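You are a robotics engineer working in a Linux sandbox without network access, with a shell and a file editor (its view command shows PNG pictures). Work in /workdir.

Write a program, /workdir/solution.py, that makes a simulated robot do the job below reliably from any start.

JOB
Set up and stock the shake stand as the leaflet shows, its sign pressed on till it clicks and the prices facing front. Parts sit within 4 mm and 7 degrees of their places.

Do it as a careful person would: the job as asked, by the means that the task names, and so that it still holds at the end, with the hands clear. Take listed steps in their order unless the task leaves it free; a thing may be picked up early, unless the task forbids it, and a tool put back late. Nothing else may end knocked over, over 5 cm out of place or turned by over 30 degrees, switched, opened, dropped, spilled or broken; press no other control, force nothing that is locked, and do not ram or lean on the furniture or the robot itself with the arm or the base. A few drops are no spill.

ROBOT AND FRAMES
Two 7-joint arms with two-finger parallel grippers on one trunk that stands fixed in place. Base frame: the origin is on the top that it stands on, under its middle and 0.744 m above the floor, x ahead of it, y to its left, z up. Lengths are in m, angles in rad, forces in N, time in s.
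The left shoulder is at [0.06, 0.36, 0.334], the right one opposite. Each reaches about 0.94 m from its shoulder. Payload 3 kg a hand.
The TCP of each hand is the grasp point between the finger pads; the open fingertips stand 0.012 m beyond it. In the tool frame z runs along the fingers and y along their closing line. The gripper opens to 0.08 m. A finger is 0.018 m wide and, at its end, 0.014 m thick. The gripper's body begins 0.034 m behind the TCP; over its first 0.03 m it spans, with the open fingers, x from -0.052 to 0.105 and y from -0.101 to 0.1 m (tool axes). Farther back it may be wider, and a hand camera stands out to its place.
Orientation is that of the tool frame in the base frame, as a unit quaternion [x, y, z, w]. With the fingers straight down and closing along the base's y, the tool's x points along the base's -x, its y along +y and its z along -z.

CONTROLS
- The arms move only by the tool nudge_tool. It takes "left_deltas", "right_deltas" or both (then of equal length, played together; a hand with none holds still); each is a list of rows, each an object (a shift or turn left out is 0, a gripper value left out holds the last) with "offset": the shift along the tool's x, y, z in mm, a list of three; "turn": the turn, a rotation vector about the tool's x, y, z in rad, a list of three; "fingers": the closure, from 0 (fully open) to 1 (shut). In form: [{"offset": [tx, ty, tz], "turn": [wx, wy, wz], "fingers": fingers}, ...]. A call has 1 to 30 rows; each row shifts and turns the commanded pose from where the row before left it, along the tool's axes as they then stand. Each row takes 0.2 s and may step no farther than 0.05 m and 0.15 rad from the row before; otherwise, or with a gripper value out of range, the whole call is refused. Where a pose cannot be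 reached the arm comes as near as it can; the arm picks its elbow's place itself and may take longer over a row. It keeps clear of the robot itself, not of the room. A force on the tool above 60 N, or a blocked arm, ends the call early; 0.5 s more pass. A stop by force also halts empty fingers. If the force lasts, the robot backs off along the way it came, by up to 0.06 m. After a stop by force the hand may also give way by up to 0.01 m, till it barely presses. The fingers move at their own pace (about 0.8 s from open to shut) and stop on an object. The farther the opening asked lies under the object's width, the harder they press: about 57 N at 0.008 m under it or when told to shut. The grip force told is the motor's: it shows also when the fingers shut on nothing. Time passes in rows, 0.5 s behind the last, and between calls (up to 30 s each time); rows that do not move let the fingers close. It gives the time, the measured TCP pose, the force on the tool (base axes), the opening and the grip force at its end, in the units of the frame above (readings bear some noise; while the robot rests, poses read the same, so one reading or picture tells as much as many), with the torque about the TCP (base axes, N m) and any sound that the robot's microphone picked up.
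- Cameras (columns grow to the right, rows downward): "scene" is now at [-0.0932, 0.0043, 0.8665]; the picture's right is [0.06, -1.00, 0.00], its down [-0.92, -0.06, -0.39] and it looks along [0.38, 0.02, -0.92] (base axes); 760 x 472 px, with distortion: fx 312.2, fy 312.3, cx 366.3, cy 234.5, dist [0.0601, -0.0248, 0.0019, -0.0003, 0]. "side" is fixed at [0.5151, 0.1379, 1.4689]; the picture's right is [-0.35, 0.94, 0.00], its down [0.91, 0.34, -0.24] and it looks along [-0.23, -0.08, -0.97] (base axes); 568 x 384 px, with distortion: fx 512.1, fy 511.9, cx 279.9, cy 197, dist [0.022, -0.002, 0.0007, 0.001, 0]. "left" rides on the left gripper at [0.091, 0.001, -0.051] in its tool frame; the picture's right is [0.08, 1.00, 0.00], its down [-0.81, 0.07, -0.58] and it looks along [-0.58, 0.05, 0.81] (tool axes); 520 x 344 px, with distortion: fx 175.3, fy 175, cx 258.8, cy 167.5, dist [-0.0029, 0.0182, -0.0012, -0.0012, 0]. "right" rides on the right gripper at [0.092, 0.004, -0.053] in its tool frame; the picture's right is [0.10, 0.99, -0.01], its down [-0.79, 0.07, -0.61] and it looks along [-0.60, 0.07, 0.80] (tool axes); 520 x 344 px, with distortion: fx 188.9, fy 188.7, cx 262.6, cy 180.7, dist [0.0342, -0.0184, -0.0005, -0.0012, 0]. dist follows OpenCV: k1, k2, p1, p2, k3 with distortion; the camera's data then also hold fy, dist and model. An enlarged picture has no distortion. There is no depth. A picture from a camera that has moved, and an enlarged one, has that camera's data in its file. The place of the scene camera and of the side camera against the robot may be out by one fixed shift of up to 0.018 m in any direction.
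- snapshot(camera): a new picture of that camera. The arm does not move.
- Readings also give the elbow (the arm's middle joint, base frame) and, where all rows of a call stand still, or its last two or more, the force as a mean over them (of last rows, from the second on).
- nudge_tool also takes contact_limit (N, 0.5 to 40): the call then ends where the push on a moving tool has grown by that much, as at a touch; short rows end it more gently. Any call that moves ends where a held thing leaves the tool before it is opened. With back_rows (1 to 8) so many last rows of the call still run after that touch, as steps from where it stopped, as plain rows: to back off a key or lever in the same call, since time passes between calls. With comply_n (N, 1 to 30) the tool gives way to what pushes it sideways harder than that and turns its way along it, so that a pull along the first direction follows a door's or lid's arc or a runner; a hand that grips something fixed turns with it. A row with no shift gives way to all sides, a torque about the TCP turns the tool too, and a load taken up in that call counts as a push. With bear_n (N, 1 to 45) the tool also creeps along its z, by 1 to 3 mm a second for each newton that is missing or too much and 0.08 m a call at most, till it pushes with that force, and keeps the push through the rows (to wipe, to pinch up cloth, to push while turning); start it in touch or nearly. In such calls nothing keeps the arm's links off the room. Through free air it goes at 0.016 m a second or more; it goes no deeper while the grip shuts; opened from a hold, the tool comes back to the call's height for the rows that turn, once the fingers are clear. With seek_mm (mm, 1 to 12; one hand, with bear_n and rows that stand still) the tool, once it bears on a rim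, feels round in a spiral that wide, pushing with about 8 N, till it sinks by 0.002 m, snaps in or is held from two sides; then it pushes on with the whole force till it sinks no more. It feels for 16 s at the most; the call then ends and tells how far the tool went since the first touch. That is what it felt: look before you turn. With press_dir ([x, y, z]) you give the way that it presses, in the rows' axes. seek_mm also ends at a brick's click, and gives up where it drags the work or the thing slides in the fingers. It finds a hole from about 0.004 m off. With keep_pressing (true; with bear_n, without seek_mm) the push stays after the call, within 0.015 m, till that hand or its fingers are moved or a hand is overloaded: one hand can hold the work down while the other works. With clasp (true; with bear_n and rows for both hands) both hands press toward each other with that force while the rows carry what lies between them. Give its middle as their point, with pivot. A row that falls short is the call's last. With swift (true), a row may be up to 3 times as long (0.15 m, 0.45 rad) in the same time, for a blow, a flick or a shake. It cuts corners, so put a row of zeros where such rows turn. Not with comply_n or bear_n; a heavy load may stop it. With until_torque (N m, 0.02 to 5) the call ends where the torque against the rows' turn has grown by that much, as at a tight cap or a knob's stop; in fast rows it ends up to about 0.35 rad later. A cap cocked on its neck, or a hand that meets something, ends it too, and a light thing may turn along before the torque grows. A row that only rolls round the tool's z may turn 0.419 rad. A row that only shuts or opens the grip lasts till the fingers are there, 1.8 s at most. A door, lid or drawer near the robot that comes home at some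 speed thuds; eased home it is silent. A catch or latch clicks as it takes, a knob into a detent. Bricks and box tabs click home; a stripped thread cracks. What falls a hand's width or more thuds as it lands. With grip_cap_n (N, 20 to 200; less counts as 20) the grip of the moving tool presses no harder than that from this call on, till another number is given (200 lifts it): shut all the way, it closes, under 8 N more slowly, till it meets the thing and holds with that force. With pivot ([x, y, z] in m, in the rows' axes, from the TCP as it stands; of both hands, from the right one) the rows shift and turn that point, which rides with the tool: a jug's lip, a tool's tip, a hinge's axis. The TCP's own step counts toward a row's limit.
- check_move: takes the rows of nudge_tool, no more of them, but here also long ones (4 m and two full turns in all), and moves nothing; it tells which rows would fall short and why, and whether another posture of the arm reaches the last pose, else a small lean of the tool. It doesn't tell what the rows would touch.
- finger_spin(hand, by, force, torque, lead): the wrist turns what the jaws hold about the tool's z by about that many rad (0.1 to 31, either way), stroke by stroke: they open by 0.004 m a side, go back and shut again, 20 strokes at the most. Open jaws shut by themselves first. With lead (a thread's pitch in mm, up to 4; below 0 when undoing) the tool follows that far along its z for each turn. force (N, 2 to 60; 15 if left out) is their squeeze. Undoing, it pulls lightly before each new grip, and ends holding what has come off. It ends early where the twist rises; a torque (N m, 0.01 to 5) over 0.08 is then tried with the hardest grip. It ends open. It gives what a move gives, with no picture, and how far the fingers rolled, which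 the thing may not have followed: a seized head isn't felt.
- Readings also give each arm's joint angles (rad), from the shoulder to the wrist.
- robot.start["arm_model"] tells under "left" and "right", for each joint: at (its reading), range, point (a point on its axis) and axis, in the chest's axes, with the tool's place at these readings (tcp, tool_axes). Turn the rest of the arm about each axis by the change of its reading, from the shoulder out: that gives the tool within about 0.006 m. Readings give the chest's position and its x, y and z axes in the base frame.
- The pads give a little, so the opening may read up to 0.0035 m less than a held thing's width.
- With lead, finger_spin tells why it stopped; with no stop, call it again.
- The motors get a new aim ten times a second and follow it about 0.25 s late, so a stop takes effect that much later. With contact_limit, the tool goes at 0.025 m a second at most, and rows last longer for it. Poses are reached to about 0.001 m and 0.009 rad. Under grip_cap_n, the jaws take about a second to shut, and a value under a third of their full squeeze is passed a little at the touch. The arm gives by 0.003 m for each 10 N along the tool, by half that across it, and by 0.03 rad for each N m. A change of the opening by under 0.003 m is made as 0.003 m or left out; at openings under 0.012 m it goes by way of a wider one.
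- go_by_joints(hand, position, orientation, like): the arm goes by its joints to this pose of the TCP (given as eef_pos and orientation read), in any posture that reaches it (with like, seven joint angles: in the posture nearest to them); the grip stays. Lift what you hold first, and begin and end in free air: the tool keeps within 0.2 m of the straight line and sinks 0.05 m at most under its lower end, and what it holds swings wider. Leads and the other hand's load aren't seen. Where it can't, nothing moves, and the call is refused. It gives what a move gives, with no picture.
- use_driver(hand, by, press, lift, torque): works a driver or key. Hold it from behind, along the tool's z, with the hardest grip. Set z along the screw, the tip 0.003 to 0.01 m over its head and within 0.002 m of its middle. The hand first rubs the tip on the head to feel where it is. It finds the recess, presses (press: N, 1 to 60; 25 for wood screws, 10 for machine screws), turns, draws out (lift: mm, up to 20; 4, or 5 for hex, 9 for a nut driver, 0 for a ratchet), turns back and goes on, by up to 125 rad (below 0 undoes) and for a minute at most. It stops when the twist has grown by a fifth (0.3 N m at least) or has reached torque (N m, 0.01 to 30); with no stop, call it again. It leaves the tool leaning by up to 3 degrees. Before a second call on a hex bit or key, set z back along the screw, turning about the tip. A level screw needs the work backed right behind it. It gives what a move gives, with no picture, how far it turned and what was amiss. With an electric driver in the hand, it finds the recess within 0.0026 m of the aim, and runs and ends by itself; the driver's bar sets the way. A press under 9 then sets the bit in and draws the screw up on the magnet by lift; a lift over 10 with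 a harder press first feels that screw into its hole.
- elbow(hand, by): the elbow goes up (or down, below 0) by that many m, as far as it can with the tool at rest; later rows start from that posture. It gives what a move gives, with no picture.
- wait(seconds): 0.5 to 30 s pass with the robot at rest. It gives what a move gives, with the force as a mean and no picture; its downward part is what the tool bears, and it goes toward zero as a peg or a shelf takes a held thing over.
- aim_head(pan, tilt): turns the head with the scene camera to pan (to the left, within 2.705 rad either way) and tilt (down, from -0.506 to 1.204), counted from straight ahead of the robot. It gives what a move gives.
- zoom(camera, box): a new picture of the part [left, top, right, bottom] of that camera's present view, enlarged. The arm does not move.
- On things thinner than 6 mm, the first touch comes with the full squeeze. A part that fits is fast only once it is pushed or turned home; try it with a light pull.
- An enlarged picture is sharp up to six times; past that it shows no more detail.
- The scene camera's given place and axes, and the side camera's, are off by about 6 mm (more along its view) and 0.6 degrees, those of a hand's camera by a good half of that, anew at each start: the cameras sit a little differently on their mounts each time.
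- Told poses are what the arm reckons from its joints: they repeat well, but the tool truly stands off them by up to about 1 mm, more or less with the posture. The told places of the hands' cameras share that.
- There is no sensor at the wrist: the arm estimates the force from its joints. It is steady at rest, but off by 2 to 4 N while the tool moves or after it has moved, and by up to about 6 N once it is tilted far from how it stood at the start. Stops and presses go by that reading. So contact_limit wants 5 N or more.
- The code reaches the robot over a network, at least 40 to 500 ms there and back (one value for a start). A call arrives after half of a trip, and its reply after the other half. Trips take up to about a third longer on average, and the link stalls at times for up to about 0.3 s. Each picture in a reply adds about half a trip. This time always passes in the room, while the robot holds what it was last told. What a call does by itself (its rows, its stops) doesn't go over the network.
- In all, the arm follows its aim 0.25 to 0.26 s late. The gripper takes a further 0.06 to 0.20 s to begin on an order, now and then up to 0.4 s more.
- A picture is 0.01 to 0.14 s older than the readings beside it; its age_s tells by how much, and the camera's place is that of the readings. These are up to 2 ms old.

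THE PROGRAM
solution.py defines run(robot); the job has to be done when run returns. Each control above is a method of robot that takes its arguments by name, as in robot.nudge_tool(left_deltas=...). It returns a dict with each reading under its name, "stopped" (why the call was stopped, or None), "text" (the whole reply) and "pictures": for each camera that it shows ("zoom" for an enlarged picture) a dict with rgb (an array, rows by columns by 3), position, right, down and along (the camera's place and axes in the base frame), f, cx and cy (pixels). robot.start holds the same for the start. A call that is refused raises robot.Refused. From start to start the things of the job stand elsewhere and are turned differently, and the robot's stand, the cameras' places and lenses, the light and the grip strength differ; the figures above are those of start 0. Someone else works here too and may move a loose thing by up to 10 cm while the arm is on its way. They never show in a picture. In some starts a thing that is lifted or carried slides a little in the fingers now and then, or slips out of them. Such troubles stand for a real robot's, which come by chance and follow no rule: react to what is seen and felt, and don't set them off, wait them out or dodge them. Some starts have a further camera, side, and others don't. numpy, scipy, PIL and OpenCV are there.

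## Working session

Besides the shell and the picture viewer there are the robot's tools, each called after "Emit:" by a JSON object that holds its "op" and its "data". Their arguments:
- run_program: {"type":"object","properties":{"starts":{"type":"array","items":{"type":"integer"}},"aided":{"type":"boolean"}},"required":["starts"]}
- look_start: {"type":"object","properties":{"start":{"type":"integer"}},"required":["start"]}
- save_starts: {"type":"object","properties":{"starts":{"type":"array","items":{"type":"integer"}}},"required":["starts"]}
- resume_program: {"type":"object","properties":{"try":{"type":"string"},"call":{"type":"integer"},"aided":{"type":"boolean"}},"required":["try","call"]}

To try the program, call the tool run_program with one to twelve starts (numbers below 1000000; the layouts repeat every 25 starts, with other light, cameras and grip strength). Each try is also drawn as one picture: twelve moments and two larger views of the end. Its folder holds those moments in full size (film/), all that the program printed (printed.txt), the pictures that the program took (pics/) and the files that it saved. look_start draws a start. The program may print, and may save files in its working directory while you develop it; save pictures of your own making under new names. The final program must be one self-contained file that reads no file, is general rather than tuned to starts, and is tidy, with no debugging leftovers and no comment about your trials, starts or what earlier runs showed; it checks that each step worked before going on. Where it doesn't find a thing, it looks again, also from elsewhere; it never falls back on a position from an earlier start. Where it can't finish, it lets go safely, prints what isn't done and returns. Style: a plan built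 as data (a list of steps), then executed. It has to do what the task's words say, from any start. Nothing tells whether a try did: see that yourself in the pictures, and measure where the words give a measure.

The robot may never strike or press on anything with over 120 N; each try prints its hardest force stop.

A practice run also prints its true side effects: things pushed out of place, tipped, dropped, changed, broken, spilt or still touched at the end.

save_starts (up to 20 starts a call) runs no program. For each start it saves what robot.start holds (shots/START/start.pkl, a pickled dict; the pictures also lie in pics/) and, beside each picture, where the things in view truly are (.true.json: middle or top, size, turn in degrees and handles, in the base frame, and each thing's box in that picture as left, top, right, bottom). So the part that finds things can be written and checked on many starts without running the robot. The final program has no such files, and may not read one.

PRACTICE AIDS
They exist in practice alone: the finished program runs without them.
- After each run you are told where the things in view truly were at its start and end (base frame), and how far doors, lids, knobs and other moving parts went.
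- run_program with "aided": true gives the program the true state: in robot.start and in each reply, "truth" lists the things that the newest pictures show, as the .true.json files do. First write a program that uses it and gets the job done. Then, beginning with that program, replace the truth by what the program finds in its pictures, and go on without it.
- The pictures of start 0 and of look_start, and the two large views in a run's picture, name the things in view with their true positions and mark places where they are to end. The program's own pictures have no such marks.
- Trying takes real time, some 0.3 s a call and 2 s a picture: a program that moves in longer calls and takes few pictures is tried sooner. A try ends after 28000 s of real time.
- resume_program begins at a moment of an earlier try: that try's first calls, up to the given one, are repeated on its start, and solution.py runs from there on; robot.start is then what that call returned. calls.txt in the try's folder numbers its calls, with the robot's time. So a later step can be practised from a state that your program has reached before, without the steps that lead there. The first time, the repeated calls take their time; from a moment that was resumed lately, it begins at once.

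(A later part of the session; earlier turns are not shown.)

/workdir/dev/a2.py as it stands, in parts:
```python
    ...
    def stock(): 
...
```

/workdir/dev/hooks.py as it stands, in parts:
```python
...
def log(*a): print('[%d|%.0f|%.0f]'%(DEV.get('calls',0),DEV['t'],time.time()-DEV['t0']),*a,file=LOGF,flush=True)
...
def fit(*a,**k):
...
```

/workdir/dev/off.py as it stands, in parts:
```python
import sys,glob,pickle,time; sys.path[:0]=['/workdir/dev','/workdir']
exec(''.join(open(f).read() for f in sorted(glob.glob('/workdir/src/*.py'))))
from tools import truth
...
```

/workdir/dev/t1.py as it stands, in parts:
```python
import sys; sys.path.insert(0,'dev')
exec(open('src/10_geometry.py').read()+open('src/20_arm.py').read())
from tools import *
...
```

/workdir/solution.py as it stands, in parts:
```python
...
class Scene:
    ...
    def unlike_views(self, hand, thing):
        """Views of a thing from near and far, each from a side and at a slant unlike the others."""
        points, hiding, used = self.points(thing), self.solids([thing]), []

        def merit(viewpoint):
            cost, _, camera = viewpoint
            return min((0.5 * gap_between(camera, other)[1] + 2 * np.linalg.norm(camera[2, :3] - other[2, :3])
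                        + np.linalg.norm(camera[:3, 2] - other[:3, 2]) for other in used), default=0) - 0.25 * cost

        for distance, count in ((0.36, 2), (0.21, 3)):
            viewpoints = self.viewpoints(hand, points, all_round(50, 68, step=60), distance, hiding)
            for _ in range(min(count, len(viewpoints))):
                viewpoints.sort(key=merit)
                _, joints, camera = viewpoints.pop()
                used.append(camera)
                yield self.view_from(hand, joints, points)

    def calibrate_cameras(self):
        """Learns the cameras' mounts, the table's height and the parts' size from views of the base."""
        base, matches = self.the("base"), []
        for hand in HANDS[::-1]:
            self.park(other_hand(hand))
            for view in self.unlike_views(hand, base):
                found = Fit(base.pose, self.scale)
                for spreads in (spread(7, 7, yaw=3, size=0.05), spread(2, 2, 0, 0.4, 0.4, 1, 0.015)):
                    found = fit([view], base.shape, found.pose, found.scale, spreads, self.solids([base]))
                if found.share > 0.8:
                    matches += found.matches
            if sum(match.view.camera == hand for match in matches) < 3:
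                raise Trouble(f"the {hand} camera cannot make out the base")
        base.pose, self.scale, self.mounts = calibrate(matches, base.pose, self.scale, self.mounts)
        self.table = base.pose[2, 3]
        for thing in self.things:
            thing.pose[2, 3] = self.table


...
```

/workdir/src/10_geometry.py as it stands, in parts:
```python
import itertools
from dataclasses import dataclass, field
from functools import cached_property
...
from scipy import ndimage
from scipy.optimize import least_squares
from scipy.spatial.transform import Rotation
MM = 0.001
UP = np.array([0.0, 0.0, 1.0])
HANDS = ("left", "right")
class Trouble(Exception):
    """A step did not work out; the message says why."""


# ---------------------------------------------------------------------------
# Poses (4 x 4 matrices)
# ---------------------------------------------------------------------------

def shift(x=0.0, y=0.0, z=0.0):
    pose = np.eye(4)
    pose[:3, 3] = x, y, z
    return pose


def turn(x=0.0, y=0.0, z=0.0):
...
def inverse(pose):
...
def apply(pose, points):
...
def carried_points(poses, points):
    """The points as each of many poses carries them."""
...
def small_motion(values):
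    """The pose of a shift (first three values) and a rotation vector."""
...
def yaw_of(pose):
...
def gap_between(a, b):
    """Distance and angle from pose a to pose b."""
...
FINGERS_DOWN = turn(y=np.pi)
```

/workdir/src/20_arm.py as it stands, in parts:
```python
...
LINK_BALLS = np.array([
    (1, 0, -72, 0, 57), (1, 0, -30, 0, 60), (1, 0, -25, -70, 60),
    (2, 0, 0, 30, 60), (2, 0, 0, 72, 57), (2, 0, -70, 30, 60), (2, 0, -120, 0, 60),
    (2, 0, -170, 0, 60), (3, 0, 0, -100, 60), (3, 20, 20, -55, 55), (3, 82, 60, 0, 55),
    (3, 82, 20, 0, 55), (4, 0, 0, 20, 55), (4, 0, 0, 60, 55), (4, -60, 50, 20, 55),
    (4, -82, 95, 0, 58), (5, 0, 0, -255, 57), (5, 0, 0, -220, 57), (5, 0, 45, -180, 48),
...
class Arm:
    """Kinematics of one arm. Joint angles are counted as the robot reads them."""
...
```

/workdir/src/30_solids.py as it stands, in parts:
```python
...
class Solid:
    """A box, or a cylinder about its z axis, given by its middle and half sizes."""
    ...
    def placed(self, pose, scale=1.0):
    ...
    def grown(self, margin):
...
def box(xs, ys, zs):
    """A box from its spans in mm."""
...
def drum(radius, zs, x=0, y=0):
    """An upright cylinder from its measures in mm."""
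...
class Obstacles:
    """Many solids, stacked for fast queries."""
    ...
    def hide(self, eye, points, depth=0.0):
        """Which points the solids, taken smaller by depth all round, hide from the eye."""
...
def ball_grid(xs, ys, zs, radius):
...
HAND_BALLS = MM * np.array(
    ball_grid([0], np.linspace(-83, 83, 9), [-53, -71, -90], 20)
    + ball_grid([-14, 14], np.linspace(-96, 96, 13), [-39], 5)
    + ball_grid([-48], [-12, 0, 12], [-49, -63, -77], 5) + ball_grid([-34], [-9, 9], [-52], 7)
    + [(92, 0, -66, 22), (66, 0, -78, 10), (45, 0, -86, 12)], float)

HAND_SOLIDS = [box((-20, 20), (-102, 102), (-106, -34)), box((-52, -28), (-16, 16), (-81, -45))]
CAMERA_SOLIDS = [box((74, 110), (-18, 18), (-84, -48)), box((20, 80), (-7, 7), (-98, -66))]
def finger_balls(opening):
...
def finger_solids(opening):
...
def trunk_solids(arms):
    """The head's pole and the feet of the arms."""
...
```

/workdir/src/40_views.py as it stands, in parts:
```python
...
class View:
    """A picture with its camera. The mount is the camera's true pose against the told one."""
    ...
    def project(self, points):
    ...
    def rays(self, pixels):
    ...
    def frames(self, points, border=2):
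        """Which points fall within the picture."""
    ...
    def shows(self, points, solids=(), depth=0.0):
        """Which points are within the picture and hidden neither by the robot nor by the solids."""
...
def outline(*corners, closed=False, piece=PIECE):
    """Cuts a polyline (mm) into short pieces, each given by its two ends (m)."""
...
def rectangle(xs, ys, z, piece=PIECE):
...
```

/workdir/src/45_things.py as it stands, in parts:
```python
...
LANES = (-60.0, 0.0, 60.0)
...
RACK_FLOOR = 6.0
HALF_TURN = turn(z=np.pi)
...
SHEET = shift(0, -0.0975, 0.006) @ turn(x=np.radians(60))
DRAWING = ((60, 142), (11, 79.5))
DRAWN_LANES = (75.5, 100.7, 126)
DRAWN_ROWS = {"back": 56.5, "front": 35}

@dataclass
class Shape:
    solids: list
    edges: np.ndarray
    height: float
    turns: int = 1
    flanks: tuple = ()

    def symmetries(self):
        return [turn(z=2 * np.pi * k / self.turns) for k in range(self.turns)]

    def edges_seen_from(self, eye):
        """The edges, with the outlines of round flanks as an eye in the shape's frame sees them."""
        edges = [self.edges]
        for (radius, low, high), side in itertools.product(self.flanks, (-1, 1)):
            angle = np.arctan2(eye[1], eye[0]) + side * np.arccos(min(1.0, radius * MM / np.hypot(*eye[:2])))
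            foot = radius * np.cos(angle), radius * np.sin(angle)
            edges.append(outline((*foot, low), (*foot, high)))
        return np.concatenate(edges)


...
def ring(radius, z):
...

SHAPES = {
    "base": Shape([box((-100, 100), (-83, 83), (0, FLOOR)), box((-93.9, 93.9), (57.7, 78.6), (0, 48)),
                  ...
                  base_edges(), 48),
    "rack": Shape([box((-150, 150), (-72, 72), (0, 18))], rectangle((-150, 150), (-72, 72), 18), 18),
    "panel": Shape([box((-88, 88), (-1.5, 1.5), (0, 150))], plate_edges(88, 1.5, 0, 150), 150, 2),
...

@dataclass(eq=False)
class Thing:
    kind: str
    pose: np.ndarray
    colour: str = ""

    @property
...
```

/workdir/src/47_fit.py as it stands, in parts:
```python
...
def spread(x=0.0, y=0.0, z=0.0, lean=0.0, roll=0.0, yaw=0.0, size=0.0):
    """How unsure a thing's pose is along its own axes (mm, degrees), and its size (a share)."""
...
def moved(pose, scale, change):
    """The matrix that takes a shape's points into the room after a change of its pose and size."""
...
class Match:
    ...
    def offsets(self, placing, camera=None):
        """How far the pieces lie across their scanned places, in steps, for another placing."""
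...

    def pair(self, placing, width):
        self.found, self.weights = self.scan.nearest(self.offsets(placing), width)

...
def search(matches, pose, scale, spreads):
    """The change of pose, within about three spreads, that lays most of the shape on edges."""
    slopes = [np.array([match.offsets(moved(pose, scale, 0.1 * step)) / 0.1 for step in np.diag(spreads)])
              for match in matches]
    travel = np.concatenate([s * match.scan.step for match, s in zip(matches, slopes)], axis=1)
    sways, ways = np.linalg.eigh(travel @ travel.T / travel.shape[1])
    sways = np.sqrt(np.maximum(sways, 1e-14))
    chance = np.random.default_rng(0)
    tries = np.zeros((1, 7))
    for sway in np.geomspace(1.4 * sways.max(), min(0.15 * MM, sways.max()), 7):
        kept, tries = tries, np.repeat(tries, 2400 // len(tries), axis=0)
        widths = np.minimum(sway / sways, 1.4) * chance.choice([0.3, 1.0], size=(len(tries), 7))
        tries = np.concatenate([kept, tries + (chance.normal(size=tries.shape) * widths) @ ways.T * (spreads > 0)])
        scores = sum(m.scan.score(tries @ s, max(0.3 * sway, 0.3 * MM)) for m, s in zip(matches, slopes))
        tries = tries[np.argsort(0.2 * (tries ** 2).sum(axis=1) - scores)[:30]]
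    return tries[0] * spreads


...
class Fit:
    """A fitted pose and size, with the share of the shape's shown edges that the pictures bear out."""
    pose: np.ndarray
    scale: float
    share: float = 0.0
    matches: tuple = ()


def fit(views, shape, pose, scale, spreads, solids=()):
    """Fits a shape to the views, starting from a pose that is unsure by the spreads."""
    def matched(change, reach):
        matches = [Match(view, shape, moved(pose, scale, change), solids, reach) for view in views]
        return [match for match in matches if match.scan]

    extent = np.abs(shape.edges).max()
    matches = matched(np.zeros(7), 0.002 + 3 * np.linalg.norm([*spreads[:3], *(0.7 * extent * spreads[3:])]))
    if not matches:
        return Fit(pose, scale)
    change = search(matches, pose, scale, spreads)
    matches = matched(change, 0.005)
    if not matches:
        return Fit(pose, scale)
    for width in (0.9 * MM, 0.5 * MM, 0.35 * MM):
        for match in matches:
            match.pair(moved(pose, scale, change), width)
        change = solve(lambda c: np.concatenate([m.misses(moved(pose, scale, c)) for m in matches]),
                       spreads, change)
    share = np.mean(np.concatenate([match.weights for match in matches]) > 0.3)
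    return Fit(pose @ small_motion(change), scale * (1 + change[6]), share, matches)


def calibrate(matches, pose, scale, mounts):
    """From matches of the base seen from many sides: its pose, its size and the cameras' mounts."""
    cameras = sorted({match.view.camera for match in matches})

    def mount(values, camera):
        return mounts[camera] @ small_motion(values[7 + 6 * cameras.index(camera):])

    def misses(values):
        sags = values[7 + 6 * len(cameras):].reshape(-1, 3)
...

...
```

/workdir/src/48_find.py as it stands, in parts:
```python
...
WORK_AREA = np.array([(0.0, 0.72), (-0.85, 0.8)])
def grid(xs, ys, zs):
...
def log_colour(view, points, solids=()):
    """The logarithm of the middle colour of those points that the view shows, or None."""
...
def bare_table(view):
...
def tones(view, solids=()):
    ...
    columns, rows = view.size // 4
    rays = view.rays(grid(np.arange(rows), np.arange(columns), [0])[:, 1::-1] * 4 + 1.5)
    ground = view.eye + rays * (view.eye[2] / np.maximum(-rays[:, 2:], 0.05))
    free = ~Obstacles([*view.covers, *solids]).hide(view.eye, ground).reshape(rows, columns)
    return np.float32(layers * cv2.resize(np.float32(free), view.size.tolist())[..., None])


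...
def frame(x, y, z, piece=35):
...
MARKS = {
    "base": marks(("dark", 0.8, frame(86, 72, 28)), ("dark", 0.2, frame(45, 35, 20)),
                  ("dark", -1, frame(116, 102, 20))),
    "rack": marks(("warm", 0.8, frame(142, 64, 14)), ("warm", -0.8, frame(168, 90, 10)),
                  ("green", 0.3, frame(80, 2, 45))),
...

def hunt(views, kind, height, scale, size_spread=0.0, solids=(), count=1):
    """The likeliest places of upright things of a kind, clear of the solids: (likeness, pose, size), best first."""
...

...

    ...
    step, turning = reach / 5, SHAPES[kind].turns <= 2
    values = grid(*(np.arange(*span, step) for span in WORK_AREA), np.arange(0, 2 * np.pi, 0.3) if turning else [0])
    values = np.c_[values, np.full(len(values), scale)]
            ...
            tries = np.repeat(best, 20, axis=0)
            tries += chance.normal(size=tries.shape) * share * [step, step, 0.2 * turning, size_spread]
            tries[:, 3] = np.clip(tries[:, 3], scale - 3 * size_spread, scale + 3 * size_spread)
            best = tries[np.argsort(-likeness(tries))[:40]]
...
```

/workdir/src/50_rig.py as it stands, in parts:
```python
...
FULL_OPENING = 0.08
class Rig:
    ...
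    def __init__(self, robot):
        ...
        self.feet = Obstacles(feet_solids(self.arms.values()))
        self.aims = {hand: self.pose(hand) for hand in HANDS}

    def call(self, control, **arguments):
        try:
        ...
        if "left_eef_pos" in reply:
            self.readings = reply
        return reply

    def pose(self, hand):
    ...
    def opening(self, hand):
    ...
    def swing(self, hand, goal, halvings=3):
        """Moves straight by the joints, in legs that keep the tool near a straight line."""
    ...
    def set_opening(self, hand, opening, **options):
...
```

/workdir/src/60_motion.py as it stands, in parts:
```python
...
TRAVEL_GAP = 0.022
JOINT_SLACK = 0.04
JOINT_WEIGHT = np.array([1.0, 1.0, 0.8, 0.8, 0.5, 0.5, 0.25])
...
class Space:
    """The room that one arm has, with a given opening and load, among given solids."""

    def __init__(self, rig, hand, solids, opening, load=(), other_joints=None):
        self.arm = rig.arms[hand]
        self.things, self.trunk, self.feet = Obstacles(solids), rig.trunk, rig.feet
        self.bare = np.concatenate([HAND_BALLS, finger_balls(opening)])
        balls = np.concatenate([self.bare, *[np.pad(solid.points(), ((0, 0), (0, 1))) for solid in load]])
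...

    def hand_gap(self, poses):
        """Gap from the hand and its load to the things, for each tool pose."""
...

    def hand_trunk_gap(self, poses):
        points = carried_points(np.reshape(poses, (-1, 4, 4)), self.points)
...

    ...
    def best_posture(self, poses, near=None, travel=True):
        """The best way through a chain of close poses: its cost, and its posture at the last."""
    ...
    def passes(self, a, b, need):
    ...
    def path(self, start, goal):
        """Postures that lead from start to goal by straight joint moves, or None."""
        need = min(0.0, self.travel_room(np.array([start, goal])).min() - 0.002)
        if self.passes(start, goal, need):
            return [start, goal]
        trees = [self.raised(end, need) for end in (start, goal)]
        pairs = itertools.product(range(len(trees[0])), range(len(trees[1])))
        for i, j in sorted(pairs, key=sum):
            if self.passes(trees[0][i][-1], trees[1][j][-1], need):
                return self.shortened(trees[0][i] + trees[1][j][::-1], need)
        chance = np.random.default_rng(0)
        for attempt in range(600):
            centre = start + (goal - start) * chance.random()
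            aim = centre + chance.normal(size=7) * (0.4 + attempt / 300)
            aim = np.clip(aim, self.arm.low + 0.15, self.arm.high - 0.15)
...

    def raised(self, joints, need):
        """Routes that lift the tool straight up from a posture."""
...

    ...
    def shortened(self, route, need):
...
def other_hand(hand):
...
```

```bash
cd /workdir && git init -q 2>/dev/null; cp -r src /tmp/src_backup_1; python - <<'E'
def edit(p,*pairs):
    p='/workdir/src/'+p;s=open(p).read()
    for a,b in pairs:
        assert s.count(a)==1,(p,a,s.count(a))
        s=s.replace(a,b)
    open(p,'w').write(s)
edit('10_geometry.py',('from dataclasses import dataclass, field','from dataclasses import dataclass, replace'),
 ('from scipy.optimize import least_squares','from scipy.optimize import linear_sum_assignment'),
 ('''    """A step did not work out; the message says why."""
''','''    """A step did not work out; the message says why."""


class Missing(Trouble):
    """A thing is not where it was last seen."""


class NoWay(Trouble):
    """An arm cannot get to where it is wanted."""
'''))
edit('45_things.py',('''@dataclass(eq=False)
class Thing:
    kind: str
    pose: np.ndarray
    colour: str = ""
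''','''@dataclass
class Spot:
    """A place on a support or the table, with the depth of its mouth and how the way out of it slants to the front."""
    support: object = None
    offset: np.ndarray = None
    entry: float = 0.0
    slant: float = 0.0

    @property
    def pose(self):
        return self.support.pose @ self.offset if self.support else self.offset


@dataclass(eq=False)
class Thing:
    kind: str
    pose: np.ndarray
    spot: Spot = None
    flavour: int = None
'''),
 ('''rectangle((-150, 150), (-72, 72), 18), 18),''','''rack_edges(), 18, 2),'''),
 ('''SHAPES = {''','''def rack_edges():
    edges = [rectangle((-150, 150), (-72, 72), z) for z in (0, 18)]
    return np.concatenate(edges + [outline((x, y, 0), (x, y, 18)) for x in (-150, 150) for y in (-72, 72)])


SHAPES = {'''))
edit('48_find.py',('''def hunt(views, kind, height, scale, size_spread=0.0, solids=(), count=1):''','''def hunt(views, kind, height, scale, solids=(), count=1, area=WORK_AREA):'''),
 ('for span in WORK_AREA)','for span in area)'),
 ('''0.2 * turning, size_spread]
            tries[:, 3] = np.clip(tries[:, 3], scale - 3 * size_spread, scale + 3 * size_spread)''','''0.2 * turning, 0.03]
            tries[:, 3] = np.clip(tries[:, 3], 0.91 * scale, 1.09 * scale)'''),
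 ('''    ground = view.eye + rays * (view.eye[2] / np.maximum(-rays[:, 2:], 0.05))
    free = ~Obstacles([*view.covers, *solids]).hide(view.eye, ground).reshape(rows, columns)
    return np.float32(layers * cv2.resize(np.float32(free), view.size.tolist())[..., None])
''','''    rays /= np.maximum(-rays[:, 2:], 0.05)
    hidden = (Obstacles(view.covers).hide(view.eye, view.eye + rays * (view.eye[2] - 0.12))
              | Obstacles(solids).hide(view.eye, view.eye + rays * view.eye[2]))
    return np.float32(layers * cv2.resize(np.float32(~hidden).reshape(rows, columns), view.size.tolist())[..., None])
'''),
 ('frame(86, 72, 28)','frame(90, 75, 28)'),('frame(116, 102, 20)','frame(122, 108, 20)'),
 ('frame(142, 64, 14)','frame(138, 62, 14)'),('frame(168, 90, 10)','frame(166, 90, 10)'))
edit('50_rig.py',('''        self.aims = {hand: self.pose(hand) for hand in HANDS}
''','''        self.aims = {hand: self.pose(hand) for hand in HANDS}
        self.sounds = ""
'''),('''            self.readings = reply
''','''            self.readings = reply
        self.sounds += str(reply.get("heard") or "")
'''))
edit('60_motion.py',('''        if self.passes(start, goal, need):
            return [start, goal]
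        trees = [self.raised(end, need) for end in (start, goal)]
        pairs = itertools.product(range(len(trees[0])), range(len(trees[1])))
        for i, j in sorted(pairs, key=sum):
            if self.passes(trees[0][i][-1], trees[1][j][-1], need):
                return self.shortened(trees[0][i] + trees[1][j][::-1], need)
''','''        trees = [self.raised(end, need) for end in (start, goal)]
        for up, down in sorted(itertools.product(*trees), key=self.crossing_cost):
            if self.passes(up[-1], down[-1], need):
                return self.shortened(up, need) + self.shortened(down, need)[::-1]
'''),('''    def raised(self''','''    def crossing_cost(self, routes):
        """Prefers to cross between two routes' ends above the height of the bottles, and no higher than that."""
        tools = self.arm.frames([route[-1] for route in routes])[:, 7]
        lowest = (carried_points(tools, self.points)[..., 2] - self.radii).min(axis=1)
        far = np.linalg.norm(tools[0, :2, 3] - tools[1, :2, 3]) > 0.05
        return sum(map(len, routes)) + 100 * far * np.maximum(CRUISE - lowest, 0).sum()

    def raised(self'''),('JOINT_SLACK = 0.04','CRUISE = 0.14\nJOINT_SLACK = 0.04'),('range(600)','range(1500)'),('attempt / 300','attempt / 700'))
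E
cat > dev/ed.py <<'E'
def edit(p,*pairs):
    p=p if '/' in p else '/workdir/src/'+p;s=open(p).read()
    for a,b in pairs:
        assert s.count(a)==1,(p,a,s.count(a))
        s=s.replace(a,b)
    open(p,'w').write(s)
E
rm -rf .git
cat > src/65_scene.py <<'E'


# ---------------------------------------------------------------------------
# What is known of the table, and looking at it
# ---------------------------------------------------------------------------

PARKED = np.array([-1.2, -0.3, 0.0, 2.1, 0.0, 1.3, 0.0])
LOOK_TILT = 0.35
EVERYWHERE = (-2000, 2000)


def direction(azimuth, elevation):
    azimuth, elevation = np.radians([azimuth, elevation])
    return np.array([np.cos(azimuth) * np.cos(elevation), np.sin(azimuth) * np.cos(elevation), np.sin(elevation)])


def directions(azimuths, elevations, pose=np.eye(4)):
    """Ways to look from, in degrees; the azimuths count from the pose's x axis."""
    heading = np.degrees(yaw_of(pose))
    return [direction(heading + azimuth, elevation) for elevation in elevations for azimuth in azimuths]


class Scene:
    """The things found so far, the cameras that look at them and the arms' ways between them."""

    def __init__(self, rig):
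        self.rig = rig
        self.scale, self.table = 1.0, -0.005
        self.things = []
        self.held = {}
        self.furniture = [box((630, 2000), EVERYWHERE, EVERYWHERE)]
        self.unexplored = [box(EVERYWHERE, EVERYWHERE, (-100, 300))]
        self.mounts = {hand: np.eye(4) for hand in HANDS}
        self.viewfinders = {hand: View(hand, rig.call("snapshot", camera=hand)["pictures"][hand], np.eye(4))
                            for hand in HANDS}
        self.brackets = {hand: inverse(rig.pose(hand)) @ self.viewfinders[hand].told for hand in HANDS}

    def every(self, kind):
        return [thing for thing in self.things if thing.kind == kind]

    def the(self, kind):
        return self.every(kind)[0]

    def spot(self, support, place, own_turn, entry, slant=0.0):
        """A spot on a support, given in the mm of that thing's shape."""
        return Spot(support, shift(*np.multiply(place, self.scale * MM)) @ own_turn, entry * self.scale * MM, slant)

    def resting_on(self, support):
        """The things that a support carries, also by way of each other."""
        direct = [thing for thing in self.things if thing.spot and thing.spot.support is support]
        return direct + [higher for thing in direct for higher in self.resting_on(thing)]

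    def correct(self, thing, pose):
        """Takes a thing to be at another pose, with all that it carries."""
        change = pose @ inverse(thing.pose)
        for part in [thing, *self.resting_on(thing)]:
            part.pose = change @ part.pose

    def follow_hands(self):
        for hand, (part, grip) in self.held.items():
            part.pose = self.rig.pose(hand) @ inverse(grip.pose)

    def points(self, *things):
        self.follow_hands()
        return np.concatenate([solid.points(0.04) for thing in things for solid in thing.solids(self.scale)])

    def solids(self, without=()):
        self.follow_hands()
        return [solid for thing in self.things if thing not in without for solid in thing.solids(self.scale)]

    def room(self):
        """The table, the furniture, and whatever may stand to the left and right of the job's things."""
        ys = self.points(*self.things)[:, 1] / MM if self.things else np.array(EVERYWHERE)
        sides = (max(ys.max(), 250) + 130, 3000), (-3000, min(ys.min(), -350) - 130)
        return [box(EVERYWHERE, EVERYWHERE, (-100, self.table / MM)), *self.furniture, *self.unexplored,
                *[box((100, 2000), side, (0, 220)) for side in sides]]

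    def space(self, hand, other_joints=None):
        part, grip = self.held.get(hand, (None, None))
        load = part.solids(self.scale, inverse(grip.pose)) if part else ()
        return Space(self.rig, hand, self.room() + self.solids([part]), self.rig.opening(hand), load, other_joints)

    def is_at(self, hand, joints):
        return np.abs(self.rig.joints(hand) - joints).max() < 0.05

    def travel(self, hand, joints):
        if self.is_at(hand, joints):
            return
        route = self.space(hand).path(self.rig.joints(hand), joints)
        if route is None:
            raise NoWay(f"the {hand} arm has no free way")
        for posture in route[1:]:
            self.rig.swing(hand, posture)

    def clear_for(self, hand):
        """Parks the other arm, unless it holds something."""
        if other_hand(hand) not in self.held:
            self.travel(other_hand(hand), PARKED)

    def covers(self, camera):
        """The parts of the robot that may stand in a camera's way."""
        solids = trunk_solids(self.rig.arms.values())
        for hand, arm in self.rig.arms.items():
            parts = HAND_SOLIDS + finger_solids(self.rig.opening(hand))
            if hand != camera:
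                parts = parts + CAMERA_SOLIDS
            solids += [part.grown(2 * MM).placed(self.rig.pose(hand)) for part in parts]
            balls = zip(Arm.balls(arm.frames(self.rig.joints(hand)))[0], LINK_BALLS)
            solids += [Solid(shift(*middle), np.full(3, ball[4] * MM), True) for middle, ball in balls
                       if hand != camera or ball[0] < 5]
        return solids

    def picture(self, hand, points=None, margin=0.012):
        """A new view from a hand's camera: the whole picture, or one enlarged to the points."""
        if points is None:
            picture = self.rig.call("snapshot", camera=hand)["pictures"][hand]
        else:
            finder = self.viewfinders[hand]
            finder.pose = self.rig.pose(hand) @ self.brackets[hand] @ self.mounts[hand]
            pixels = finder.project(points)
            pad = margin * finder.focal[0] / np.linalg.norm(points - finder.eye, axis=1).mean()
            low, high = np.clip([pixels.min(axis=0) - pad, pixels.max(axis=0) + pad], 0, finder.size)
            half = finder.size / 2 * np.clip(((high - low) / finder.size).max(), 1 / 6, 1)
            middle = np.clip((low + high) / 2, half, finder.size - half)
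            corners = np.concatenate([middle - half, middle + half]).tolist()
            picture = self.rig.call("zoom", camera=hand, box=corners)["pictures"]["zoom"]
        return View(hand, picture, self.mounts[hand], self.covers(hand))

    def viewpoints(self, hand, points, ways, distance, hiding=(), rolls=8):
        """Postures from which the hand's camera sees the points: (cost, joints, camera pose), best first."""
        other = other_hand(hand)
        space, found = self.space(hand, None if other in self.held else PARKED), []
        middle = (points.min(axis=0) + points.max(axis=0)) / 2
        holder = [solid.placed(self.rig.pose(other)) for solid in HAND_SOLIDS + CAMERA_SOLIDS if other in self.held]
        in_the_way = Obstacles([*hiding, *holder, *trunk_solids(self.rig.arms.values())])
        for way in ways:
            hidden = in_the_way.hide(middle + distance * way, points, 0.5 * MM).mean()
            if hidden > 0.8:
                continue
            eye = (shift(*middle) @ turn(z=np.arctan2(way[1], way[0])) @ turn(y=np.arccos(way[2]))
                   @ shift(z=distance) @ FINGERS_DOWN)
            for roll in np.linspace(0, 2 * np.pi, rolls, endpoint=False):
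                tool = eye @ turn(z=roll) @ turn(y=LOOK_TILT) @ shift(*-self.brackets[hand][:3, 3])
                if space.hand_gap(tool)[0] > TRAVEL_GAP:
                    cost, joints = space.best_posture([tool], self.rig.joints(hand))
                    if joints is not None:
                        found.append((cost + 6 * hidden, joints, tool @ self.brackets[hand]))
        return sorted(found, key=lambda viewpoint: viewpoint[0])

    def view_from(self, hand, joints, points=None, margin=0.012):
        self.clear_for(hand)
        if hand not in self.held and self.rig.opening(hand) < 0.07:
            self.rig.set_opening(hand, FULL_OPENING)
        self.travel(hand, joints)
        self.rig.call("wait", seconds=0.5)
        return self.picture(hand, points, margin)

    def look_at(self, points, ways, distance=0.25, hiding=(), margin=0.012):
        """Takes a free hand's camera to where it sees the points from one of the ways."""
        hands = sorted((hand for hand in HANDS if hand not in self.held), key=lambda hand: (
            np.linalg.norm(points.mean(axis=0) - self.rig.arms[hand].shoulder) + 0.2 * self.is_at(hand, PARKED)))
        for farther, hand in itertools.product((0.0, 0.1, 0.2), hands):
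            for _, joints, _ in self.viewpoints(hand, points, ways, distance + farther, hiding)[:2]:
                with suppress(NoWay):
                    return self.view_from(hand, joints, points, margin)
        raise NoWay("the cameras find no place to look from")

    def measure(self, thing, views, spreads, least=0.6):
        """Fits a thing's pose to the views; tells whether it is there."""
        solids = self.solids([thing])
        found = fit(views, thing.shape, thing.pose, self.scale, spreads, solids)
        if found.share >= least:
            self.correct(thing, found.pose)
        return found.share >= least
E
sed -i 's/^from dataclasses/from contextlib import suppress\nfrom dataclasses/' src/10_geometry.py
cat > src/67_survey.py <<'E'


# ---------------------------------------------------------------------------
# Finding the things of the job, and reading the leaflet
# ---------------------------------------------------------------------------

POSTS = (("right", 0.28, -0.45), ("right", 0.32, -0.12), ("left", 0.28, 0.4), ("left", 0.32, 0.08))
POST_SHIFTS = ((0.0, 0.0), (0.07, -0.09), (-0.06, 0.09))

# The slots of the rack: what stands in each, where, and how it is turned.
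RACK_SLOTS = (("panel", 0, 55, 0), ("sign", 0, 4.5, 0), ("divider", -135, 0, 90), ("divider", 135, 0, 90),
              ("ticket", -75, -55, 0), ("ticket", 0, -55, 0), ("ticket", 75, -55, 0))
RACK_ENTRY = 12

# How loosely each kind of part stands where it was last seen or put.
PLAY = {"panel": spread(1.2, 1, 0.4, 2, 0, 0.3), "sign": spread(1.2, 1.2, 0.4, 1.5, 0, 0.3),
        "divider": spread(1.2, 1, 0.4, 2, 0, 0.4), "ticket": spread(1.2, 1, 0.4, 2.5, 0, 0.8),
        "bottle": spread(3, 3, 0.4), "base": spread(1, 1, yaw=0.4)}


def likest(colours, wanted):
    """Pairs each colour with one of the wanted ones, so that they agree best in all; gives the indices."""
    differences = (np.array(colours)[:, None] - np.array(wanted)) @ (np.eye(3) - 0.2)
    return linear_sum_assignment((differences ** 2).sum(axis=2))[1]


class Survey:
    """Looks over the whole table from above and finds things in those views."""

    def __init__(self, scene):
        self.scene = scene
        self.views = []
        self.leaflet = None
        self.lane_colours = []
        self.stock = {}

    def look_over(self, dx, dy):
        for hand, x, y in POSTS:
            viewpoints = self.scene.viewpoints(hand, np.array([[x + dx, y + dy, 0]]), [UP], 0.52, rolls=1)
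            for _, joints, _ in viewpoints:
                with suppress(NoWay):
                    self.views.append(self.scene.view_from(hand, joints))

    def seek(self, name, finder, *arguments):
        """Runs a finder on the views, and on more views from elsewhere for as long as it fails."""
        for number, post_shift in enumerate(POST_SHIFTS):
            if number or not self.views:
                self.look_over(*post_shift)
            with suppress(NoWay):
                if finder(*arguments):
                    return
        raise Missing(f"cannot find {name}")

    def hunt(self, kind, count, without=(), area=WORK_AREA):
        scene = self.scene
        for view in self.views:
            view.pose = view.told @ scene.mounts[view.camera]
        known = [solid.grown(4 * MM) for solid in scene.solids(without)]
        return hunt(self.views, kind, scene.table, scene.scale, known + scene.furniture[1:], count, area)

    def find_leaflet(self):
        """Finds the leaflet and the wall behind it, and marks where other things seem to stand."""
        scene, shape = self.scene, SHAPES["leaflet"]
        likeness, pose, size = self.hunt("leaflet", 3)[0]
        found = fit(self.views, shape, pose, size, spread(8, 8, 3, 0, 0, 2, 0.04))
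        if likeness < 0.42 or found.share < 0.65:
            return False
        self.leaflet = moved(found.pose, found.scale, np.zeros(7)) @ SHEET
        back = apply(found.pose, found.scale * grid([-0.21, 0.21], [0.105], [0]))[:, 0].max()
        scene.furniture = [box((back / MM, 2000), EVERYWHERE, EVERYWHERE),
                           shape.solids[0].placed(found.pose, found.scale).grown(5 * MM)]
        scene.unexplored = [box((-160, 160), (-80, 80), (0, 170)).placed(self.hunt("rack", 2)[0][1])]
        scene.unexplored += [drum(30, (0, 135)).placed(pose) for _, pose, _ in self.hunt("bottle", 14)]
        return True

    def find_base(self):
        """Finds the base, be it for the first time or after it has been moved."""
        scene, old = self.scene, self.scene.every("base")
        base = old[0] if old else Thing("base", np.eye(4))
        area = base.pose[:2, 3:] + [-0.15, 0.15] if old else WORK_AREA
        places = self.hunt("base", 2, [base, *scene.resting_on(base)], area)
        scene.things += [] if old else [base]
        for _, pose, _ in places:
            scene.correct(base, min((pose, pose @ HALF_TURN), key=lambda p: gap_between(p, base.pose)[1]))
            view = scene.look_at(scene.points(base), directions(range(0, 360, 60), [78]), 0.33,
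                                 scene.solids([base]), 0.03)
            hiding = scene.solids([base])
            fits = [self.fit_base(view, base.pose @ own_turn, hiding) for own_turn in (np.eye(4), HALF_TURN)]
            best = max(fits, key=lambda found: found.share)
            if best.share > 0.65:
                scene.correct(base, shift(*best.pose[:2, 3], scene.table) @ turn(z=yaw_of(best.pose)))
                return True
        scene.things = [thing for thing in scene.things if old or thing is not base]
        return False

    def fit_base(self, view, pose, hiding):
        found = Fit(pose, self.scene.scale)
        for spreads in (spread(8, 8, yaw=3, size=0.05), spread(2, 2, 0, 0.4, 0.4, 1, 0.015)):
            found = fit([view], SHAPES["base"], found.pose, found.scale, spreads, hiding)
        return found

    def unlike_views(self, hand, thing):
        """Views of a thing from near and far, each from a side and at a slant unlike the others."""
        scene, used = self.scene, []
        points, hiding = scene.points(thing), scene.solids([thing]) + scene.unexplored

        def merit(viewpoint):
            cost, _, camera = viewpoint
            return min((0.5 * gap_between(camera, other)[1] + 2 * np.linalg.norm(camera[2, :3] - other[2, :3])
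                        + np.linalg.norm(camera[:3, 2] - other[:3, 2]) for other in used), default=0) - 0.25 * cost

        for distance, count in ((0.21, 3), (0.36, 5)):
            viewpoints = scene.viewpoints(hand, points, directions(range(0, 360, 60), (50, 68)), distance, hiding)
            while viewpoints and len(used) < count:
                viewpoints.sort(key=merit)
                _, joints, camera = viewpoints.pop()
                with suppress(NoWay):
                    view = scene.view_from(hand, joints, points)
                    used.append(camera)
                    yield view

    def calibrate(self):
        """Learns the cameras' mounts, the table's height and the parts' size from views of the base."""
        scene, matches = self.scene, []
        base = scene.the("base")
        for hand in sorted(HANDS, key=lambda name: scene.is_at(name, PARKED)):
            fits = [self.fit_base(view, base.pose, scene.unexplored) for view in self.unlike_views(hand, base)]
            fits = [found for found in fits if found.share > 0.7]
            if len(fits) < 3:
                raise Trouble(f"the {hand} camera cannot make out the base")
            matches += [found.matches[0] for found in fits]
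        base.pose, scene.scale, scene.mounts = calibrate(matches, base.pose, scene.scale, scene.mounts)
        scene.table = base.pose[2, 3]

    def find_rack(self):
        """Finds the rack and the parts in its slots, be it for the first time or after it has been moved."""
        scene, old = self.scene, self.scene.every("rack")
        rack = old[0] if old else Thing("rack", np.eye(4))
        area = rack.pose[:2, 3:] + [-0.15, 0.15] if old else WORK_AREA
        _, pose, _ = self.hunt("rack", 2, [rack, *scene.resting_on(rack)], area)[0]
        scene.correct(rack, min((pose, pose @ HALF_TURN), key=lambda p: gap_between(p, rack.pose)[1]))
        points = apply(rack.pose, scene.scale * grid([-0.15, 0.15], [-0.07, 0.07], [0, 0.12]))
        views = [scene.look_at(points, directions(np.add(end, (-25, 25)), (55, 70), rack.pose), 0.33)
                 for end in (0, 180)]
        if not scene.measure(rack, views, spread(10, 6, yaw=2), 0.4):
            return False
        if not old:
            rack.pose = max((rack.pose, rack.pose @ HALF_TURN), key=lambda p: self.stocked_share(views, p))
            if self.stocked_share(views, rack.pose) < 0.6:
                return False
            scene.things += [rack, *self.parts_in(rack)]
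        scene.measure(rack, views, spread(1.5, 1.5, yaw=0.5))
        for part in scene.resting_on(rack):
            scene.measure(part, views, PLAY[part.kind])
        return True

    def parts_in(self, rack):
        spots = [(kind, self.scene.spot(rack, (x, y, RACK_FLOOR), turn(z=np.radians(yaw)), RACK_ENTRY))
                 for kind, x, y, yaw in RACK_SLOTS]
        return [Thing(kind, spot.pose, spot) for kind, spot in spots]

    def stocked_share(self, views, pose):
        """How well the views bear out the parts in the slots of a rack at that pose."""
        rack, scale = Thing("rack", pose), self.scene.scale
        parts = self.parts_in(rack)
        return np.mean([fit(views, part.shape, part.pose, scale, PLAY[part.kind],
                            [solid for other in [rack, *parts] if other is not part for solid in other.solids(scale)]
                            ).share for part in parts])

    def find_bottles(self):
        """Finds all the bottles that are not in the stand, and their flavours."""
        scene, shape, found = self.scene, SHAPES["bottle"], []
        loose = [bottle for bottle in scene.every("bottle") if not (bottle.spot and bottle.spot.support)
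                 and all(bottle is not part for part, _ in scene.held.values())]
        flavours = [bottle.flavour for bottle in loose] if scene.every("bottle") else list(self.stock.values())
        hiding = scene.solids(loose)
        for likeness, pose, _ in self.hunt("bottle", len(flavours) + 6, loose):
            bottle = fit(self.views, shape, pose, scene.scale, spread(4, 4, 0.5), hiding)
            if bottle.share > 0.62 and all(gap_between(bottle.pose, other)[0] > 0.04 for _, other in found):
                found.append((likeness + bottle.share, bottle.pose))
                hiding += Thing("bottle", bottle.pose).solids(scene.scale)
        if len(found) < len(flavours):
            return False
        poses = [pose for _, pose in sorted(found, key=lambda place: -place[0])[:len(flavours)]]
        bottles = [Thing("bottle", pose, Spot(offset=pose)) for pose in poses]
        scene.things = [thing for thing in scene.things if thing not in loose] + bottles
        scene.unexplored = []
        if bottles:
            self.name_flavours(bottles, [self.cap_colour(bottle) for bottle in bottles], flavours)
        return True

    def cap_colour(self, bottle):
        points = apply(bottle.pose, ring(9, 124)[:, 0] * self.scene.scale)
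        seen = [(log_colour(view, points, self.scene.solids([bottle])), bare_table(view)) for view in self.views]
        return np.median([cap - table for cap, table in seen if cap is not None] or [np.zeros(3)], axis=0)

    def name_flavours(self, parts, colours, flavours):
        for part, index in zip(parts, likest(colours, [self.lane_colours[flavour] for flavour in flavours])):
            part.flavour = flavours[index]

    def read_leaflet(self):
        """Reads from the drawing which flavour goes where; a flavour is the number of the lane that it heads."""
        scene, sheet = self.scene, self.leaflet
        size = np.linalg.norm(sheet[:3, 0])
        pose, drawing = sheet @ np.diag([1 / size] * 3 + [1]), Shape([], rectangle(*DRAWING, 0, 4), 0)
        for elevations in ((55, 65), (80,), (45,)):
            view = scene.look_at(apply(sheet, drawing.edges[:, 0]), directions((-125, -90, -55), elevations, pose),
                                 0.28, scene.solids(), 0.03)
            found = fit([view], drawing, pose, size, spread(6, 6, yaw=1, size=0.01), scene.solids())
            page = moved(found.pose, found.scale, np.zeros(7))
            caps = {(row, lane): log_colour(view, apply(page @ shift(x * MM, y * MM), ring(3, 0)[:, 0]), scene.solids())
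                    for row, y in DRAWN_ROWS.items() for lane, x in enumerate(DRAWN_LANES)}
            if found.share > 0.6 and all(colour is not None for colour in caps.values()):
                self.lane_colours = [caps["front", lane] for lane in range(len(LANES))]
                self.stock = {place: int(likest([colour], self.lane_colours)[0]) for place, colour in caps.items()}
                return
        raise Trouble("cannot read the leaflet's drawing")

    def read_tickets(self):
        """Learns each ticket's flavour, and turns its frame so that the price is on its front."""
        scene = self.scene
        tickets, rack = scene.every("ticket"), scene.the("rack")
        views = [scene.look_at(scene.points(*tickets), directions(np.add(side, (-20, 0, 20)), (45, 58), rack.pose),
                               0.25, scene.solids(tickets)) for side in (90, -90)]
        face, colours = scene.scale * MM * grid(np.linspace(-17, 17, 24), [0], np.linspace(17, 36, 14)), []
        for ticket in tickets:
            if not scene.measure(ticket, views, PLAY["ticket"]):
                raise Missing("a ticket is not in its slot")
            faces = []
            for view in views:
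                side = np.sign(apply(inverse(ticket.pose), view.eye)[1])
                points = apply(ticket.pose @ shift(y=2 * MM * side), face)
                shades = np.log(cv2.GaussianBlur(view.colours(points.reshape(24, 14, 3)), (3, 3), 0) + 8).reshape(-1, 3)
                shades = shades[view.shows(points, scene.solids([ticket]))]
                if len(shades) < len(points) / 3:
                    raise Trouble("a ticket's face is hidden")
                faces.append((np.ptp(np.percentile(shades.mean(axis=1), (5, 95))), side, np.median(shades, axis=0)))
            blank, printed = sorted(faces, key=lambda seen: seen[0])
            if printed[1] > 0:
                ticket.pose = ticket.pose @ HALF_TURN
                ticket.spot = replace(ticket.spot, offset=ticket.spot.offset @ HALF_TURN)
            colours.append(blank[2])
        self.name_flavours(tickets, colours, range(len(LANES)))

    def look_again(self):
        """Finds the base, the rack and the loose bottles anew."""
        self.views = []
        self.seek("the base", self.find_base)
        self.seek("the rack", self.find_rack)
        self.seek("the bottles", self.find_bottles)
E
```

```text
(no output)
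```

```bash
cd /workdir && python - <<'E'
exec(open('dev/ed.py').read())
edit('30_solids.py',('''HAND_SOLIDS =''','''FINGER_SWEEP = MM * np.array(ball_grid([0], np.linspace(-45, 45, 7), [0], 12)
                             + ball_grid([0], np.linspace(-55, 55, 7), [-22], 12), float)

HAND_SOLIDS ='''))
edit('60_motion.py',('with a given opening and load,','with a given load,'),('solids, opening, load=()','solids, load=()'),('finger_balls(opening)])','FINGER_SWEEP])'),
('''    def hand_trunk_gap''','''    def finger_gap(self, poses, opening):
        """Gap from the bare hand, at that opening, to the things."""
        balls = np.concatenate([HAND_BALLS, finger_balls(opening)])
        return (self.things.distance(carried_points(poses, balls[:, :3])) - balls[:, 3]).min(axis=1)

    def hand_trunk_gap'''))
edit('65_scene.py',('self.rig.opening(hand), load, other_joints','load, other_joints'),
('''            part.pose = change @ part.pose
''','''            part.pose = change @ part.pose
        for hand, (part, grip) in self.held.items():
            if part is thing:
                self.held[hand] = part, replace(grip, pose=inverse(pose) @ self.rig.pose(hand))
'''))
edit('47_fit.py',('''    share = np.mean(np.concatenate([match.weights for match in matches]) > 0.3)
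    return Fit(pose @ small_motion(change), scale * (1 + change[6]), share, matches)
''','''    borne_out = np.concatenate([match.weights for match in matches]) > 0.3
    telling = np.abs(np.concatenate([match.slopes(pose, scale, spreads, change) for match in matches], axis=1))[:3]
    firmness = min(row @ borne_out / row.sum() for row in telling if row.any())
    return Fit(pose @ small_motion(change), scale * (1 + change[6]), borne_out.mean(), firmness, matches)
'''),('''    slopes = [np.array([match.offsets(moved(pose, scale, 0.1 * step)) / 0.1 for step in np.diag(spreads)])
              for match in matches]
''','''    slopes = [match.slopes(pose, scale, spreads, np.zeros(7)) for match in matches]
'''),('''    def pair(self''','''    def slopes(self, pose, scale, spreads, change):
        """By how many steps each piece moves when the pose changes by each of its spreads."""
        now = self.offsets(moved(pose, scale, change))
        return np.array([self.offsets(moved(pose, scale, change + 0.1 * step)) - now for step in np.diag(spreads)]) / 0.1

    def pair(self'''),('''    """A fitted pose and size, with the share of the shape's shown edges that the pictures bear out."""
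''','''    """A fitted pose and size, with the share of the shape's shown edges that the pictures bear out.

    Firmness is that share among the edges that tell the place along the least certain axis.
    """
'''),('''    share: float = 0.0
''','''    share: float = 0.0
    firmness: float = 0.0
'''))
E
cat > src/70_grasps.py <<'E'


# ---------------------------------------------------------------------------
# Choosing how to take a part from where it is to where it goes
# ---------------------------------------------------------------------------

HAND_GAP = 0.0025


@dataclass
class Grip:
    """The tool's pose in the part's frame, the width that it holds and how much it opens to take it."""
    pose: np.ndarray
    width: float
    opening: float
    cost: float

    @property
    def release(self):
        return max(self.width + 6 * MM, 14 * MM)


# For each kind, in mm and degrees: the width held, the spare opening, the TCP's depths under
# the top, the hand's turns about the upright, its offsets along the part and its tilts.
HOLDS = {
    "panel": (3, 17, (20, 16), (0,), (0, -25, 25), range(-50, 51, 10)),
    "sign": (4, 17, (20, 16), (0,), (0, -25, 25), range(-50, 51, 10)),
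    "divider": (3, 17, (20, 16), (0,), (0, -20, 20, -40, 40), range(-50, 51, 10)),
    "ticket": (46, 10, (13,), (90, -90), (0,), range(-70, 71, 5)),
    "bottle": (34, 22, (12,), (0,), (0,), range(-50, 51, 10)),
}


def grips_of(kind, scale):
    """The ways to hold a part from above, best first."""
    width, spare, depths, *choices = HOLDS[kind]
    own = Obstacles(Thing(kind, np.eye(4)).solids(scale))
    beyond, grips = 7 if kind == "ticket" else 3, []
    for about, offset, tilt in itertools.product(*choices):
        for depth in depths:
            pose = (shift(offset * MM, 0, (SHAPES[kind].height * scale - depth + beyond) * MM)
                    @ turn(z=np.radians(about)) @ FINGERS_DOWN @ turn(y=np.radians(tilt)) @ shift(z=-beyond * MM))
            if (own.distance(apply(pose, HAND_BALLS[:, :3])) - HAND_BALLS[:, 3]).min() > HAND_GAP:
                cost = (tilt / 45) ** 2 + abs(offset) / (80 if kind == "divider" else 20)
                grips.append(Grip(pose, width * scale * MM, (width * scale + spare) * MM, cost))
                break
    return sorted(grips, key=lambda grip: grip.cost)
E
python - <<'E'
import numpy as np
exec(open('/workdir/src/10_geometry.py').read())
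print((shift(0,0,0.1)@FINGERS_DOWN@shift(z=-0.007))[:3,3])
E
```

```text
[-8.57252759e-19  0.00000000e+00  1.07000000e-01]
```

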